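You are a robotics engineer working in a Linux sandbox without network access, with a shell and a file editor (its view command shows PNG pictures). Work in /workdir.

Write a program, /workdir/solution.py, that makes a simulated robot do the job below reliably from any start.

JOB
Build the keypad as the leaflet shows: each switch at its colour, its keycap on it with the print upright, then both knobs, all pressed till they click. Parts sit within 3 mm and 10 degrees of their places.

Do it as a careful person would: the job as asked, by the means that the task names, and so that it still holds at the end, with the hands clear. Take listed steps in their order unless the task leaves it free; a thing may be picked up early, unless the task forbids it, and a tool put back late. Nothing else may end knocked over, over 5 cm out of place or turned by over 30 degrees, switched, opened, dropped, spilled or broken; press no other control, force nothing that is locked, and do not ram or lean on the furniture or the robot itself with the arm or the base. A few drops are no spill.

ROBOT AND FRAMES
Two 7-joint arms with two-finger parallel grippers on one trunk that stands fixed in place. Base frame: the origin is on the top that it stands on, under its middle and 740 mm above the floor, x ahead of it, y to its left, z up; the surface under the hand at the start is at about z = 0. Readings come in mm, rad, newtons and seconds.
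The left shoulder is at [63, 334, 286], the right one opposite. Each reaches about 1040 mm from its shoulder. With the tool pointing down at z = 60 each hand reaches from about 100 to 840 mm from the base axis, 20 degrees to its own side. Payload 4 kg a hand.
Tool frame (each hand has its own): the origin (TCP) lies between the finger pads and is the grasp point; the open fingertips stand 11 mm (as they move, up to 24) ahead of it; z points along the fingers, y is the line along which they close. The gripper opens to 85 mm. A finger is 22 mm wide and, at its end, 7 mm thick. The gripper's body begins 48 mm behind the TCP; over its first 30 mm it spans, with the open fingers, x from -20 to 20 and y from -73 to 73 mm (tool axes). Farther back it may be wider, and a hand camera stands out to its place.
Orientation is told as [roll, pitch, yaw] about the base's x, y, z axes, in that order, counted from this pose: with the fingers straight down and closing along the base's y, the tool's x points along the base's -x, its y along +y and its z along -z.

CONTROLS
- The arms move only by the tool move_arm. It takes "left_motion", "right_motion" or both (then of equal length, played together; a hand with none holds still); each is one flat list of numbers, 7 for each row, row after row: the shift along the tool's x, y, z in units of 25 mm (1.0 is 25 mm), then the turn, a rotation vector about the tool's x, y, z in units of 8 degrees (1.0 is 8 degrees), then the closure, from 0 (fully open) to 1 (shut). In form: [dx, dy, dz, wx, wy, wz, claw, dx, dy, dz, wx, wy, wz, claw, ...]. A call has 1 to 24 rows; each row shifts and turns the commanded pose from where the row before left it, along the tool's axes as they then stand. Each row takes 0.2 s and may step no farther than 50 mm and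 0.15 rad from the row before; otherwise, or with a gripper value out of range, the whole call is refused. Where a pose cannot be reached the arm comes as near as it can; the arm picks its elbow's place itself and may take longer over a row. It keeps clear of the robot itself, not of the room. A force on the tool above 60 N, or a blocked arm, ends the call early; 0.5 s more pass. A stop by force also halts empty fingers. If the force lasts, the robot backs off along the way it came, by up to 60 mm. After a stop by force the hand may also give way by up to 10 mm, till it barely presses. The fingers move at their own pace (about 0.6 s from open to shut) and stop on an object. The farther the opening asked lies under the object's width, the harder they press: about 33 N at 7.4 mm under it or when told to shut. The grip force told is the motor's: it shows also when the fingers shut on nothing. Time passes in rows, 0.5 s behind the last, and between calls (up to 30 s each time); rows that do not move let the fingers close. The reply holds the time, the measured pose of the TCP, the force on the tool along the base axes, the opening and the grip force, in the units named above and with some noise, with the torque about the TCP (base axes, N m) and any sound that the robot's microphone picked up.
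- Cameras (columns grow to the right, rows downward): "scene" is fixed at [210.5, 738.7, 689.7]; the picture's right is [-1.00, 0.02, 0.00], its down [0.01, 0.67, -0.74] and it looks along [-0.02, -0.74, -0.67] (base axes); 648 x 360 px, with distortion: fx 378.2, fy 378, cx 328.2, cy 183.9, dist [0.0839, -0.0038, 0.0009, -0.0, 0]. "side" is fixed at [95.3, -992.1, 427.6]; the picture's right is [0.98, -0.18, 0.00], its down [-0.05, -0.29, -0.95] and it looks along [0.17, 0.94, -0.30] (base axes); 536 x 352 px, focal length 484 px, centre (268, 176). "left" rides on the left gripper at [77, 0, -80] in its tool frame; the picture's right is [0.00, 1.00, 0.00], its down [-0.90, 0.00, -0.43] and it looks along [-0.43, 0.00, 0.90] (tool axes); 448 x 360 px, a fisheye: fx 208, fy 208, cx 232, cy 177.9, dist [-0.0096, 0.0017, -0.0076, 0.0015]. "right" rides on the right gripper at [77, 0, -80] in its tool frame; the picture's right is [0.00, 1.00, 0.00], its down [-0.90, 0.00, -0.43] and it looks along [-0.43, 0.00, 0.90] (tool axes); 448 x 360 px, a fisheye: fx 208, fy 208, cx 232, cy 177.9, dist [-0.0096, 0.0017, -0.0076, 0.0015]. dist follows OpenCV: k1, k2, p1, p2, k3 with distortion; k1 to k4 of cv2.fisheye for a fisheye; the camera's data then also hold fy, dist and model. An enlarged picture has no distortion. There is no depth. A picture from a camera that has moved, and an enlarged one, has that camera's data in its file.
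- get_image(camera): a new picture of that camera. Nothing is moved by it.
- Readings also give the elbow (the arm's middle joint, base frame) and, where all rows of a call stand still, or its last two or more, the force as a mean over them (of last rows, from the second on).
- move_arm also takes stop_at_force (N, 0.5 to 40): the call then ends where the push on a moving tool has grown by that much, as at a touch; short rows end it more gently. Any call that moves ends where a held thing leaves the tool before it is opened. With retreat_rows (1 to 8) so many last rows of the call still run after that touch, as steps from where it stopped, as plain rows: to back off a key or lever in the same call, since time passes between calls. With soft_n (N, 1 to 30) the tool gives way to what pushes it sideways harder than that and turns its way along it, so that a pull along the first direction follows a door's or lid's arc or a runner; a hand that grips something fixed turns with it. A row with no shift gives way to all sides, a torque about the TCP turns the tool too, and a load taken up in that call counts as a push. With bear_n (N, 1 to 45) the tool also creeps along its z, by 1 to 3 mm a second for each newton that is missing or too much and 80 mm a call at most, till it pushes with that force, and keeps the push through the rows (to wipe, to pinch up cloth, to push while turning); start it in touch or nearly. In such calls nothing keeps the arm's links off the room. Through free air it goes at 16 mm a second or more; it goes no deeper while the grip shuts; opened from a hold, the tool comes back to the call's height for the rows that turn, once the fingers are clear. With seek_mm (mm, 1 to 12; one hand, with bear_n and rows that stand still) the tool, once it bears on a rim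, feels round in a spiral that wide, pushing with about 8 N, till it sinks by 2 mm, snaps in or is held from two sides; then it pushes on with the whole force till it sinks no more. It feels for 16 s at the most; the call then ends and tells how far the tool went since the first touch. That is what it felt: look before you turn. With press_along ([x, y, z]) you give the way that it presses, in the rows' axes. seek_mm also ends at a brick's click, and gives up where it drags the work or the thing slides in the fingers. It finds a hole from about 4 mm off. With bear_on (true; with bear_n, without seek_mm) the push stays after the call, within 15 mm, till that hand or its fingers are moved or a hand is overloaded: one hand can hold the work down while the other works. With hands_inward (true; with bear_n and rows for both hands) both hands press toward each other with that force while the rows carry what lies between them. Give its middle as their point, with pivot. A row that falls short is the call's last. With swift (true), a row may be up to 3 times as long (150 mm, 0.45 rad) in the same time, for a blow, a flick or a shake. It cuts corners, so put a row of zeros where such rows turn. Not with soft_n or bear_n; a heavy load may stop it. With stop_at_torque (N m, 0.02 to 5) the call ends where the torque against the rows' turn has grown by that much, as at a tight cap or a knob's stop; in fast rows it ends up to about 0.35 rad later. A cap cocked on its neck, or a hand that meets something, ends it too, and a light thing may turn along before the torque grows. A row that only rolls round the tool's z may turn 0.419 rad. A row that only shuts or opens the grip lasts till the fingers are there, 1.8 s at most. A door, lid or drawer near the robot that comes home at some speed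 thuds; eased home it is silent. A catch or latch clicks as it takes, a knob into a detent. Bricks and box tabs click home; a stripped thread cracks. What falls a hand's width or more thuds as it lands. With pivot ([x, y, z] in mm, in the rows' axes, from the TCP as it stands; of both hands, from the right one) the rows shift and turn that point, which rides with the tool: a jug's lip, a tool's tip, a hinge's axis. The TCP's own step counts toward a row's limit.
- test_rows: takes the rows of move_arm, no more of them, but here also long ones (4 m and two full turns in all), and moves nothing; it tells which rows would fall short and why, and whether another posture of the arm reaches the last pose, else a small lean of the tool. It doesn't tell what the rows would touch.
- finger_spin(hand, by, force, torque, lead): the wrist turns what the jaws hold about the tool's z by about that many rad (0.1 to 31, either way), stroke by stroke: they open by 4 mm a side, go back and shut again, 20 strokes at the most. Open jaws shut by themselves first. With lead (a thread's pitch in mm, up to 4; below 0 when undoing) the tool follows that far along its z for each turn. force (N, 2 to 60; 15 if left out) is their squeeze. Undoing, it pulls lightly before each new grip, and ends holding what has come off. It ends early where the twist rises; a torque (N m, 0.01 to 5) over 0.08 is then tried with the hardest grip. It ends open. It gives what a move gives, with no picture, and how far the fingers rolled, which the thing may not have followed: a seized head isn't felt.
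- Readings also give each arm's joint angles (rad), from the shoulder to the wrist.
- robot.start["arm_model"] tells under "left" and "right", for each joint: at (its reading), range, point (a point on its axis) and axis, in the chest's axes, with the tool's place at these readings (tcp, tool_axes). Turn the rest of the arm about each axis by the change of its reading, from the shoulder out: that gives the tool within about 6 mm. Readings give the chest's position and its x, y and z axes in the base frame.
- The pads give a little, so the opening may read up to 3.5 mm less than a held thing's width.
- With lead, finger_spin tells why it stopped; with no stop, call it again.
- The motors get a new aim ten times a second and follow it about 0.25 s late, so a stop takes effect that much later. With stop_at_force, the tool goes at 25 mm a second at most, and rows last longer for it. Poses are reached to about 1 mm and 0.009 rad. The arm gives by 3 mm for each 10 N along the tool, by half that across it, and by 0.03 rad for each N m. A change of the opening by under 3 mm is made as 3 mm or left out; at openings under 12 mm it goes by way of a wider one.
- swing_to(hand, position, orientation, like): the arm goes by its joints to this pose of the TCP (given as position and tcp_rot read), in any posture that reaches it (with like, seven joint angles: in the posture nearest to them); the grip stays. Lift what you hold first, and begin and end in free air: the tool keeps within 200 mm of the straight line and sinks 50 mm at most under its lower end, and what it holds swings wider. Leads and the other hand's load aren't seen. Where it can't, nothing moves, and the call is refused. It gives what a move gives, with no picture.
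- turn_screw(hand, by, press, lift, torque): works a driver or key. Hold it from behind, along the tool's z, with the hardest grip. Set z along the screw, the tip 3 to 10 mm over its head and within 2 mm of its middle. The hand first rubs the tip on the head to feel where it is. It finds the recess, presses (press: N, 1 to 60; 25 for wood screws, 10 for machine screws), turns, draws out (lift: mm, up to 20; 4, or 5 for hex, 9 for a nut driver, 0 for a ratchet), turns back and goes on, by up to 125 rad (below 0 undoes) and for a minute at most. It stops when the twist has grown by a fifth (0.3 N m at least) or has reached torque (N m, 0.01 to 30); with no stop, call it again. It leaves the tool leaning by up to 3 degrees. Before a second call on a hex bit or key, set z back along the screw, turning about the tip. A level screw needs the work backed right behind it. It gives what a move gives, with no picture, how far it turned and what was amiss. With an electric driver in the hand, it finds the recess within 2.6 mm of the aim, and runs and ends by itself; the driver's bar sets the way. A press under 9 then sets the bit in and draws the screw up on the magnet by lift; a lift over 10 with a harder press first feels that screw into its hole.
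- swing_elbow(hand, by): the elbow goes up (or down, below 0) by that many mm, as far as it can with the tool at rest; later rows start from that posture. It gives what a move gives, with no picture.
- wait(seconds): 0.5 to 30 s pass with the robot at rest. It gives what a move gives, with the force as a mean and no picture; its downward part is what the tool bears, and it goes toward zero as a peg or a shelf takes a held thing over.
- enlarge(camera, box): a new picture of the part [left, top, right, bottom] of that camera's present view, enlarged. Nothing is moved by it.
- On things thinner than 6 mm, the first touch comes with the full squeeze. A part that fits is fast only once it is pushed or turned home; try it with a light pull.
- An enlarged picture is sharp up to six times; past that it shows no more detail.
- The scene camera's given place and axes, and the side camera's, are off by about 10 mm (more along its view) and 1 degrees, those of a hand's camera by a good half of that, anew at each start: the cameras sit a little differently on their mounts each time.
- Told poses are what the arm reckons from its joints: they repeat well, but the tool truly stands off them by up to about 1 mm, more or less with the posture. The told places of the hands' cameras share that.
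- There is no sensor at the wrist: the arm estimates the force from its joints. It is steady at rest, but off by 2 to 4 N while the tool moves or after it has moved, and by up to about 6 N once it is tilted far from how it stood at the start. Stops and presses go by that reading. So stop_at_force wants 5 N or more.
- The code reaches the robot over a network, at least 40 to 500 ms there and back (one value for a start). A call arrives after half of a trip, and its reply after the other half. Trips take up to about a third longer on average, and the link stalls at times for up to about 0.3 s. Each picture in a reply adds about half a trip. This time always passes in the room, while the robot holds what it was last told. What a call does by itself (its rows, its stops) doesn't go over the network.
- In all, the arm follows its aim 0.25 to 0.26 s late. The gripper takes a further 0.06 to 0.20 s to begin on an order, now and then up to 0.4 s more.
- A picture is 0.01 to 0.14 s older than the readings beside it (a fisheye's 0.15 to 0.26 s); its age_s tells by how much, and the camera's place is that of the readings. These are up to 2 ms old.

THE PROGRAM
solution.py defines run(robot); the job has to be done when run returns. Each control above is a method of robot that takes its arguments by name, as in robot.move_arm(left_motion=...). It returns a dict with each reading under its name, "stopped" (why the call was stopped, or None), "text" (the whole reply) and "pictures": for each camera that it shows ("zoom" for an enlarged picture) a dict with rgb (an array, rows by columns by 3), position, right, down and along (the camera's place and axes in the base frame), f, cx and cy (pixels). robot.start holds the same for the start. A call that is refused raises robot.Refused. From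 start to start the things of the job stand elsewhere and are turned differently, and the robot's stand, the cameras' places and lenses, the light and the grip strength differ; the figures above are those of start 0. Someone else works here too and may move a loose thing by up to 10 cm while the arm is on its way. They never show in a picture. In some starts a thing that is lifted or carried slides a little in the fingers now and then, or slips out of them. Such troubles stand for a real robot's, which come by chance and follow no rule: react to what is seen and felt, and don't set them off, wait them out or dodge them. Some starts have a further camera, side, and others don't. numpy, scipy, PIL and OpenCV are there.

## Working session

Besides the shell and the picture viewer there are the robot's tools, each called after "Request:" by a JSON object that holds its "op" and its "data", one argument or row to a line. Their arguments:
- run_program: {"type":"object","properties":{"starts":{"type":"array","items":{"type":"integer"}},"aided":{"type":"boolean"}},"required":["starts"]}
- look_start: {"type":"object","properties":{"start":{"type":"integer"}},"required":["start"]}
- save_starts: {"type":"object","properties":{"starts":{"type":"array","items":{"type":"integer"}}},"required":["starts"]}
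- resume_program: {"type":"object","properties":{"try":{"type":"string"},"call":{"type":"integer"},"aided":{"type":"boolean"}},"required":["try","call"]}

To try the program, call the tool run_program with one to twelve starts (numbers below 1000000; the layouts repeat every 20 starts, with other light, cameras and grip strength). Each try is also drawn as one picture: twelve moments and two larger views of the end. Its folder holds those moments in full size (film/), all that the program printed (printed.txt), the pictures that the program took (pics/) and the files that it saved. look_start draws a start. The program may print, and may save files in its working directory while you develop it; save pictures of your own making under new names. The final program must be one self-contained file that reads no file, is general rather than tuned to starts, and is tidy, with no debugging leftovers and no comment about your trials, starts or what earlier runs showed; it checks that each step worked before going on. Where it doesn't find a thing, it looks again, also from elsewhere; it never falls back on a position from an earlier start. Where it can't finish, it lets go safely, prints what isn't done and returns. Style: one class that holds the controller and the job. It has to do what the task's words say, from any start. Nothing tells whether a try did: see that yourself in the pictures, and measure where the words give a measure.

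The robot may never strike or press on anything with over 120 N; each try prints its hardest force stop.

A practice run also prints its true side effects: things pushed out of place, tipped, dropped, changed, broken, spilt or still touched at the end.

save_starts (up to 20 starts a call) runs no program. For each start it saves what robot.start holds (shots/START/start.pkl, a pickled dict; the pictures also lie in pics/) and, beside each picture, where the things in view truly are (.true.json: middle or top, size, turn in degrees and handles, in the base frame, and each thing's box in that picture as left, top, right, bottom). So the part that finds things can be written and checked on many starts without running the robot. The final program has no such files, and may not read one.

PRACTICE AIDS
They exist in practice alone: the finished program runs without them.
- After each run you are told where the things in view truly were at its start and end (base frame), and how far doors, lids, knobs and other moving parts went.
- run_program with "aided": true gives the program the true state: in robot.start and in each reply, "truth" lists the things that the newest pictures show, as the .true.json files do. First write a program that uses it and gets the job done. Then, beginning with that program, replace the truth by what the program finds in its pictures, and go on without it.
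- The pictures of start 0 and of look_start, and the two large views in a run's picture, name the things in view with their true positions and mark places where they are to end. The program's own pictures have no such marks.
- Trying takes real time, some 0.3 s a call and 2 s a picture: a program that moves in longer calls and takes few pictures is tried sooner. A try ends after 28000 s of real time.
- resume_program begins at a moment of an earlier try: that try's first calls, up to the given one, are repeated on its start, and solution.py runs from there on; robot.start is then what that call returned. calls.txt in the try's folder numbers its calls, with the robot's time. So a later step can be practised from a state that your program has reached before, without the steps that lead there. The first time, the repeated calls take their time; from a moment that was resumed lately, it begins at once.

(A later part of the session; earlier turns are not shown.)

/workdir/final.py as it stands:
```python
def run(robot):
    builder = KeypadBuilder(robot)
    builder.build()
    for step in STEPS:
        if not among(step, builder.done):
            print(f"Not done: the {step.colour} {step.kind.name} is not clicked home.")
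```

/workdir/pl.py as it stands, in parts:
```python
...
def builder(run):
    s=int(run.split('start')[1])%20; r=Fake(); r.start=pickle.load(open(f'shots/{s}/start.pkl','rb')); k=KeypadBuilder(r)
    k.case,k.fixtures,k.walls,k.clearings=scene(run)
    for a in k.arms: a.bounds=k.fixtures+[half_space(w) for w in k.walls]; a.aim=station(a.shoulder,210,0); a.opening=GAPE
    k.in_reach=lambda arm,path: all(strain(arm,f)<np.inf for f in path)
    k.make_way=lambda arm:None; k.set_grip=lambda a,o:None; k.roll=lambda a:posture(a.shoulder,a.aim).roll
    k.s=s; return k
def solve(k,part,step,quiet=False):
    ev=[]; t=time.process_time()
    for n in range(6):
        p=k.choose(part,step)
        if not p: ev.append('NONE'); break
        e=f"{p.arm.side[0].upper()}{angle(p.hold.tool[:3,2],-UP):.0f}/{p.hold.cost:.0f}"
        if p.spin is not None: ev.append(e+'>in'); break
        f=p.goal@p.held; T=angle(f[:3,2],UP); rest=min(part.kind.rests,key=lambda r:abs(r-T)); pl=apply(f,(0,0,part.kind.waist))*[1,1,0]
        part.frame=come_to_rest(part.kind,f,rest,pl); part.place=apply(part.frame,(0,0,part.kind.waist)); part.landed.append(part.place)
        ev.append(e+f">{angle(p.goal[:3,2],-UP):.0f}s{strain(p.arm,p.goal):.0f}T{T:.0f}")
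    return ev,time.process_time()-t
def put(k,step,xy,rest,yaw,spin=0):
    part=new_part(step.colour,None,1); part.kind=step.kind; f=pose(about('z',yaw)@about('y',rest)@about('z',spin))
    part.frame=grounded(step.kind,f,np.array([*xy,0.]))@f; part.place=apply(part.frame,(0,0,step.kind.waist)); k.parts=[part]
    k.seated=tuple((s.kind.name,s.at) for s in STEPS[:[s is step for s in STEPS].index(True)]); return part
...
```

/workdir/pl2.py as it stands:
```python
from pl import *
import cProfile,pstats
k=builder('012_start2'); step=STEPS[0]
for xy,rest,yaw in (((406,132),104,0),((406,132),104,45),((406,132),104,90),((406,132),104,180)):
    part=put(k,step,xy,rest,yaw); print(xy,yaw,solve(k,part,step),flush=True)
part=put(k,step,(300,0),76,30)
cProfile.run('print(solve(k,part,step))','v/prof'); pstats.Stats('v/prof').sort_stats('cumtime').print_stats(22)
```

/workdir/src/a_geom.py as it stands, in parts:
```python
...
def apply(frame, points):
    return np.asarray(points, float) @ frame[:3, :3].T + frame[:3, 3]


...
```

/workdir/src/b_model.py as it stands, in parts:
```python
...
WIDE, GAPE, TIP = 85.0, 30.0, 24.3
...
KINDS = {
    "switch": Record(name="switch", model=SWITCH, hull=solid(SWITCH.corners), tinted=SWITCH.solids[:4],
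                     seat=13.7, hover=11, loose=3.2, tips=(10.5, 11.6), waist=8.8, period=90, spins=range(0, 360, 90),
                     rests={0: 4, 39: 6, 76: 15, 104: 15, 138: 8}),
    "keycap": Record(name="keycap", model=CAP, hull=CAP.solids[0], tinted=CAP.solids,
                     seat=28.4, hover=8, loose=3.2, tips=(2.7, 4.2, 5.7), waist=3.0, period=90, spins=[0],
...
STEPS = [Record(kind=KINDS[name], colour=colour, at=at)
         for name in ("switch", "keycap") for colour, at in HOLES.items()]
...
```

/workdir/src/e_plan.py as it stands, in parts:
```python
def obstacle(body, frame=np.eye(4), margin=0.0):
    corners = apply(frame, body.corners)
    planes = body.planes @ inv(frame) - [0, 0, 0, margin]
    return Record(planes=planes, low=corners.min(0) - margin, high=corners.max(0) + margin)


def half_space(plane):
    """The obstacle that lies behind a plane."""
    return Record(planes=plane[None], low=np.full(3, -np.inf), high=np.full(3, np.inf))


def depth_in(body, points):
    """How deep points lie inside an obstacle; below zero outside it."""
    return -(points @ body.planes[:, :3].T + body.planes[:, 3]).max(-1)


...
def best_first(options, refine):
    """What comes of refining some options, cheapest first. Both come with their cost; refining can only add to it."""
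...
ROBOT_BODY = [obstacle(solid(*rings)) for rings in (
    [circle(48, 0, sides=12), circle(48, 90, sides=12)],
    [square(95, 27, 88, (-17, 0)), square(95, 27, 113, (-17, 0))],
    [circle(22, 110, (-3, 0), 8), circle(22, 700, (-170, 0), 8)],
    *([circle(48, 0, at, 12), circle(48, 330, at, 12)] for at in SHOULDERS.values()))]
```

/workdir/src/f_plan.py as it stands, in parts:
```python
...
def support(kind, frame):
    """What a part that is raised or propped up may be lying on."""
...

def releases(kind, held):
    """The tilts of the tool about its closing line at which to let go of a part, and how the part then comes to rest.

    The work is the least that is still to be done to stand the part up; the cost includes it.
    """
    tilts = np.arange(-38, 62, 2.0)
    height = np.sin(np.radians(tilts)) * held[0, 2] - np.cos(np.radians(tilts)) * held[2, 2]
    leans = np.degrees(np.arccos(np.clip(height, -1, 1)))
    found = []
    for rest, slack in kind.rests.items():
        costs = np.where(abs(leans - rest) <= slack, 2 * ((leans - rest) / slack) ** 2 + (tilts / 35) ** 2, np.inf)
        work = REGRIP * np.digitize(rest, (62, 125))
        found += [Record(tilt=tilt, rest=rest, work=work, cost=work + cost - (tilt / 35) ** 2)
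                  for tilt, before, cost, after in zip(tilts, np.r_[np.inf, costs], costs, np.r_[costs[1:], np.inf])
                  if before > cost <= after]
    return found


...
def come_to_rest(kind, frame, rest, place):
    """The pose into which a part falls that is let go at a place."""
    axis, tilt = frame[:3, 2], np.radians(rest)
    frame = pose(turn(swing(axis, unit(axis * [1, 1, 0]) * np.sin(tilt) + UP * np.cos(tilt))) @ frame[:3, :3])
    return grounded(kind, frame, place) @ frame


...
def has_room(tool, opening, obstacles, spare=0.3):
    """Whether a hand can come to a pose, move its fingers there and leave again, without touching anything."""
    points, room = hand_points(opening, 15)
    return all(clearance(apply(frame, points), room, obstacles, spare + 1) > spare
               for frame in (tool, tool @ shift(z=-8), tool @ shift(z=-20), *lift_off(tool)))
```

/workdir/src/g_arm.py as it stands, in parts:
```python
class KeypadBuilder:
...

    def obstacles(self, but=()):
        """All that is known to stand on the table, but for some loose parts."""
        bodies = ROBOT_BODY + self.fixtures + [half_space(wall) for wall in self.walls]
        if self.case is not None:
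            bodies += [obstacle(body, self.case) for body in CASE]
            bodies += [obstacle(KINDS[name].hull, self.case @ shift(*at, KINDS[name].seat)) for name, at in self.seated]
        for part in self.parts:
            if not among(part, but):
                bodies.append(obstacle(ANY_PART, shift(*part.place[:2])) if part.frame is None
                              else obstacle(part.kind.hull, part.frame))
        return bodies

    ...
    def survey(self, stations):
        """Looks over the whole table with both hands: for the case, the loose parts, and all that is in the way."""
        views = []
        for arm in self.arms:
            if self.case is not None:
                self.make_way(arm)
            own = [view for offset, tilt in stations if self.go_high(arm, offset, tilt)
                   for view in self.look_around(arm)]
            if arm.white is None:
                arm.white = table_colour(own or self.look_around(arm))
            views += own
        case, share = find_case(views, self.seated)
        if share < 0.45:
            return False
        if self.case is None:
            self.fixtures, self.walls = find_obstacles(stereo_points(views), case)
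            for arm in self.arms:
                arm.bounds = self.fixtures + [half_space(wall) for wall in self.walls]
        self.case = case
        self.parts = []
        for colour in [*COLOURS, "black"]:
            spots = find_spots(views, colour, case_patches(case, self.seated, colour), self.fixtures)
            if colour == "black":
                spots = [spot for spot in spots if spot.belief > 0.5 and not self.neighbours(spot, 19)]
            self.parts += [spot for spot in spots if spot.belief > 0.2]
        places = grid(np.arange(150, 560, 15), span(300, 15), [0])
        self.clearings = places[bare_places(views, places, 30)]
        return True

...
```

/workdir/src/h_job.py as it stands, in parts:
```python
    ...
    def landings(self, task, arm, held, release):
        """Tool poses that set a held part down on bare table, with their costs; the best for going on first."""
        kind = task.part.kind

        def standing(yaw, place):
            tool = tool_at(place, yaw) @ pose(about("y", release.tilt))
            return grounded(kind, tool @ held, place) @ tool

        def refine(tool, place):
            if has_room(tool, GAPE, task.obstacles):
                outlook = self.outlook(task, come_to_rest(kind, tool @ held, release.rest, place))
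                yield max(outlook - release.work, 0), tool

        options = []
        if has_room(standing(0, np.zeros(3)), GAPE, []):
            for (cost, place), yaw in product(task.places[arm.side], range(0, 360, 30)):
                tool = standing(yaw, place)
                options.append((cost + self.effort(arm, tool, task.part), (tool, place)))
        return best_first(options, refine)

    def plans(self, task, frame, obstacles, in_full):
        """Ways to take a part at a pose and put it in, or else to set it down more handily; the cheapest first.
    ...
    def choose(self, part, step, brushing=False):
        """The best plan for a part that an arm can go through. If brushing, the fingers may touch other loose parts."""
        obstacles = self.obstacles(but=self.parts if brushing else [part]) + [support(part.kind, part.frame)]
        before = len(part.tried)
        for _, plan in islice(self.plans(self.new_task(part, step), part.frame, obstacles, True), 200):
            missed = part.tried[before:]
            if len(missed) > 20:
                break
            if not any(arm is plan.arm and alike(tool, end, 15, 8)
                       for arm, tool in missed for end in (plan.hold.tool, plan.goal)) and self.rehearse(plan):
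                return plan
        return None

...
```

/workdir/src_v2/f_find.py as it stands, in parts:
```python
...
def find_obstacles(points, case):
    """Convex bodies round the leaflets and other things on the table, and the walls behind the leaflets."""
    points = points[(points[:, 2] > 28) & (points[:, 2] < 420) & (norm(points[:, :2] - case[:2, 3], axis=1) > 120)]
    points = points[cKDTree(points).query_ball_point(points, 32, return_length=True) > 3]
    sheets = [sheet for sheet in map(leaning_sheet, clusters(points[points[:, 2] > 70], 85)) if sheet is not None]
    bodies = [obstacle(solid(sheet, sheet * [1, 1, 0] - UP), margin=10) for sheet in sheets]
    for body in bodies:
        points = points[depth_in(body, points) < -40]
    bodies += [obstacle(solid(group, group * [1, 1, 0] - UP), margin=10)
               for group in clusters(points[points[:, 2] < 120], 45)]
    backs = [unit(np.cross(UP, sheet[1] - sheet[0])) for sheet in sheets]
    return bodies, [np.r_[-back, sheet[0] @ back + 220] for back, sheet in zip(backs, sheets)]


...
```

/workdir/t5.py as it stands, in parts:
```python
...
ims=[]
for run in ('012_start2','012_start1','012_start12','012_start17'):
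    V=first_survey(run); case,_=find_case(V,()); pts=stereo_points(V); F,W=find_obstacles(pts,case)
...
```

View /workdir/v/s.png

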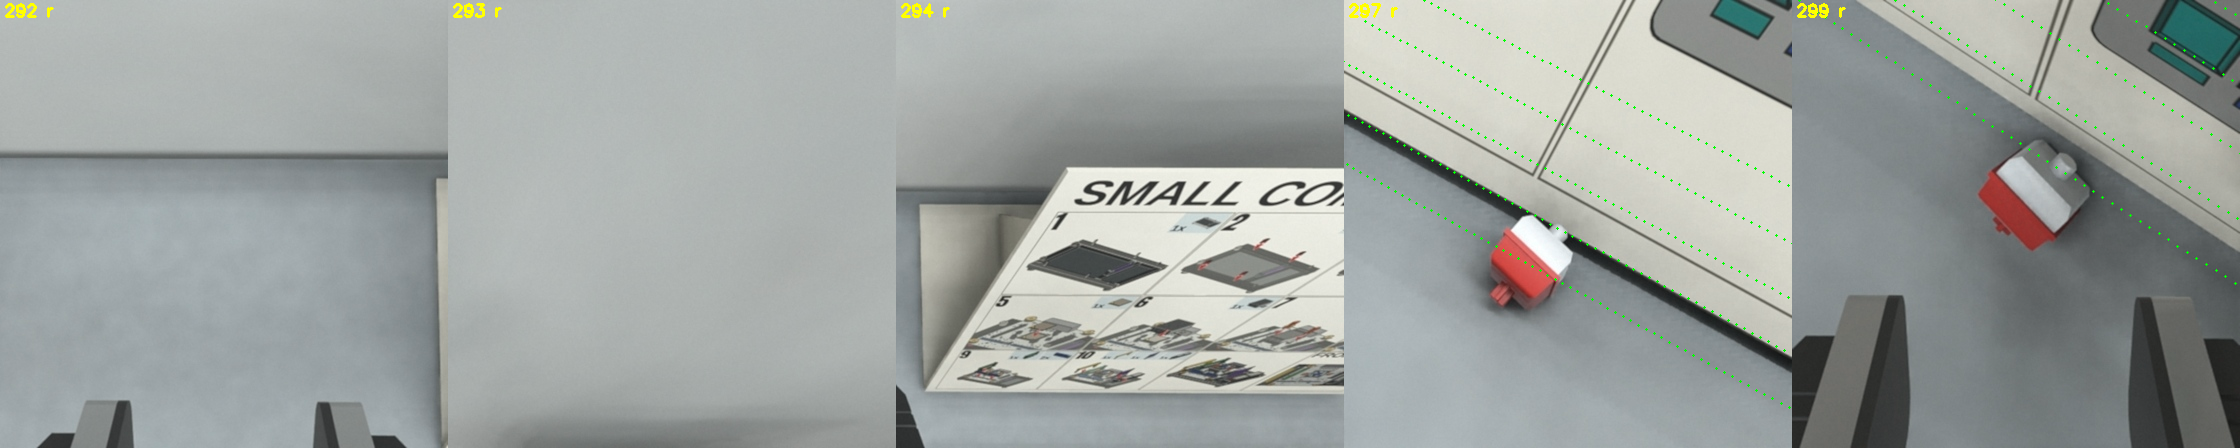

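```bash
cd /workdir && cat > ed.py <<'P'
class F:
    def __init__(s,n): s.n='/workdir/'+(n if '/' in n or n in('dev.py','final.py','sm.py') else 'src/'+n); s.s=open(s.n).read()
    def sub(s,a,b):
        assert a in s.s,a
        s.s=s.s.replace(a,b); return s.save()
    def cut(s,a,b,new):
        i=s.s.index(a); j=s.s.index(b,i) if b else len(s.s)
        s.s=s.s[:i]+new+s.s[j:]; return s.save()
    def save(s): open(s.n,'w').write(s.s); return s
P
python - <<'P'
from ed import F
F('e_plan.py').cut('def obstacle(','def half_space','''def obstacle(body, frame=np.eye(4)):
    corners = apply(frame, body.corners)
    return Record(planes=body.planes @ inv(frame), low=corners.min(0), high=corners.max(0))


def grown(body, margin):
    return Record(planes=body.planes - [0, 0, 0, margin], low=body.low - margin, high=body.high + margin)


''')
F('f_find.py').sub(', margin=10)',')').sub('depth_in(body, points) < -40','depth_in(body, points) < -50')
F('g_arm.py').sub('''def obstacles(self, but=()):
        """All that is known to stand on the table, but for some loose parts."""
        bodies = ROBOT_BODY + self.fixtures + [half_space(wall) for wall in self.walls]
''','''def obstacles(self, but=(), margin=10):
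        """All that is known to stand on the table, but for some loose parts; other work's things with a margin."""
        bodies = ROBOT_BODY + [grown(body, margin) for body in self.fixtures] + list(map(half_space, self.walls))
''').sub('arm.bounds = self.fixtures + [half_space(wall) for wall in self.walls]','arm.bounds = [grown(body, 10) for body in self.fixtures] + list(map(half_space, self.walls))')
F('h_job.py').sub('''If brushing, the fingers may touch other loose parts."""
        obstacles = self.obstacles(but=self.parts if brushing else [part]) + [support(part.kind, part.frame)]
''','''If brushing, the fingers may graze light things."""
        obstacles = self.obstacles(self.parts, -1) if brushing else self.obstacles([part])
        obstacles.append(support(part.kind, part.frame))
''').sub('''            if has_room(tool, GAPE, task.obstacles):
                outlook = self.outlook(task, come_to_rest(kind, tool @ held, release.rest, place))
                yield max(outlook - release.work, 0), tool
''','''            outlook = self.outlook(task, come_to_rest(kind, tool @ held, release.rest, place))
            yield max(outlook - release.work, 0), tool
''').sub('''        return best_first(options, refine)

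    def plans''','''        return ((cost, tool) for cost, tool in best_first(options, refine) if has_room(tool, GAPE, task.obstacles))

    def plans''')
F('f_plan.py').cut('def releases(','    leans = np.degrees','''def releases(kind, held):
    """The tilts of the tool about its closing line at which to let go of a part, and how the part then comes to rest.

    The work is the least that is still to be done to stand the part up; the cost includes it.
    """
    return releases_of(kind.name, round(held[0, 2], 2), round(held[2, 2], 2))


@lru_cache(maxsize=None)
def releases_of(name, across, along):
    tilts = np.arange(-38, 62, 2.0)
    height = (np.sin(np.radians(tilts)) * across - np.cos(np.radians(tilts)) * along) / max(np.hypot(across, along), 0.5)
''').sub('in kind.rests.items()','in KINDS[name].rests.items()')
F('/workdir/pl.py'[9:].join(['./',''])).sub("p=k.choose(part,step)\n","p=k.choose(part,step) or k.choose(part,step,True)\n")
P
rm v/scene_*; ./mk.sh dev.py; timeout 500 python pl2.py 2>&1 | cut -c1-150 | grep -v "^$" | head -7; cat > pl3.py <<'P'
from pl import *
k=builder('012_start12')
for i,xy,yaw in ((11,(90,-53),10),(11,(90,-53),40),(12,(94,-13),40),(12,(94,-13),0),(12,(70,-30),30),(12,(60,0),30)):
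    part=put(k,STEPS[i],xy,0,yaw); print(xy,yaw,solve(k,part,STEPS[i]),flush=True)
P
python pl3.py
```

```text
(406, 132) 0 (['R15/0>14s0T105', 'L30/0>34s1T40', 'R39/0>in'], 11.003483617999999)
(406, 132) 45 (['L30/3>28s1T106', 'L15/1>50s2T39', 'R39/0>in'], 9.668263392)
(406, 132) 90 (['R0/1>0s0T90', 'R30/0>8s0T38', 'R39/0>in'], 29.165200198999997)
(406, 132) 180 (['R30/0>34s1T40', 'R39/0>in'], 4.8742546189999985)
(['R15/0>22s0T39', 'R39/0>in'], 5.650436221)
Fri Jan  1 07:17:51 2027    v/prof
         4447151 function calls (4440752 primitive calls) in 5.652 seconds
(90, -53) 10 (['L15/2>10s0T5', 'R0/0>in'], 1.9871889839999999)
(90, -53) 40 (['L15/2>10s0T5', 'R0/0>in'], 1.8036731330000002)
(94, -13) 40 (['L30/2>22s0T8', 'R0/0>in'], 2.256542616)
(94, -13) 0 (['R15/2>10s0T5', 'R0/0>in'], 1.7216282110000005)
(70, -30) 30 (['L30/2>22s0T8', 'R0/0>in'], 1.6514287349999996)
(60, 0) 30 (['L45/5>32s1T13', 'R0/0>in'], 2.2932146719999995)
```

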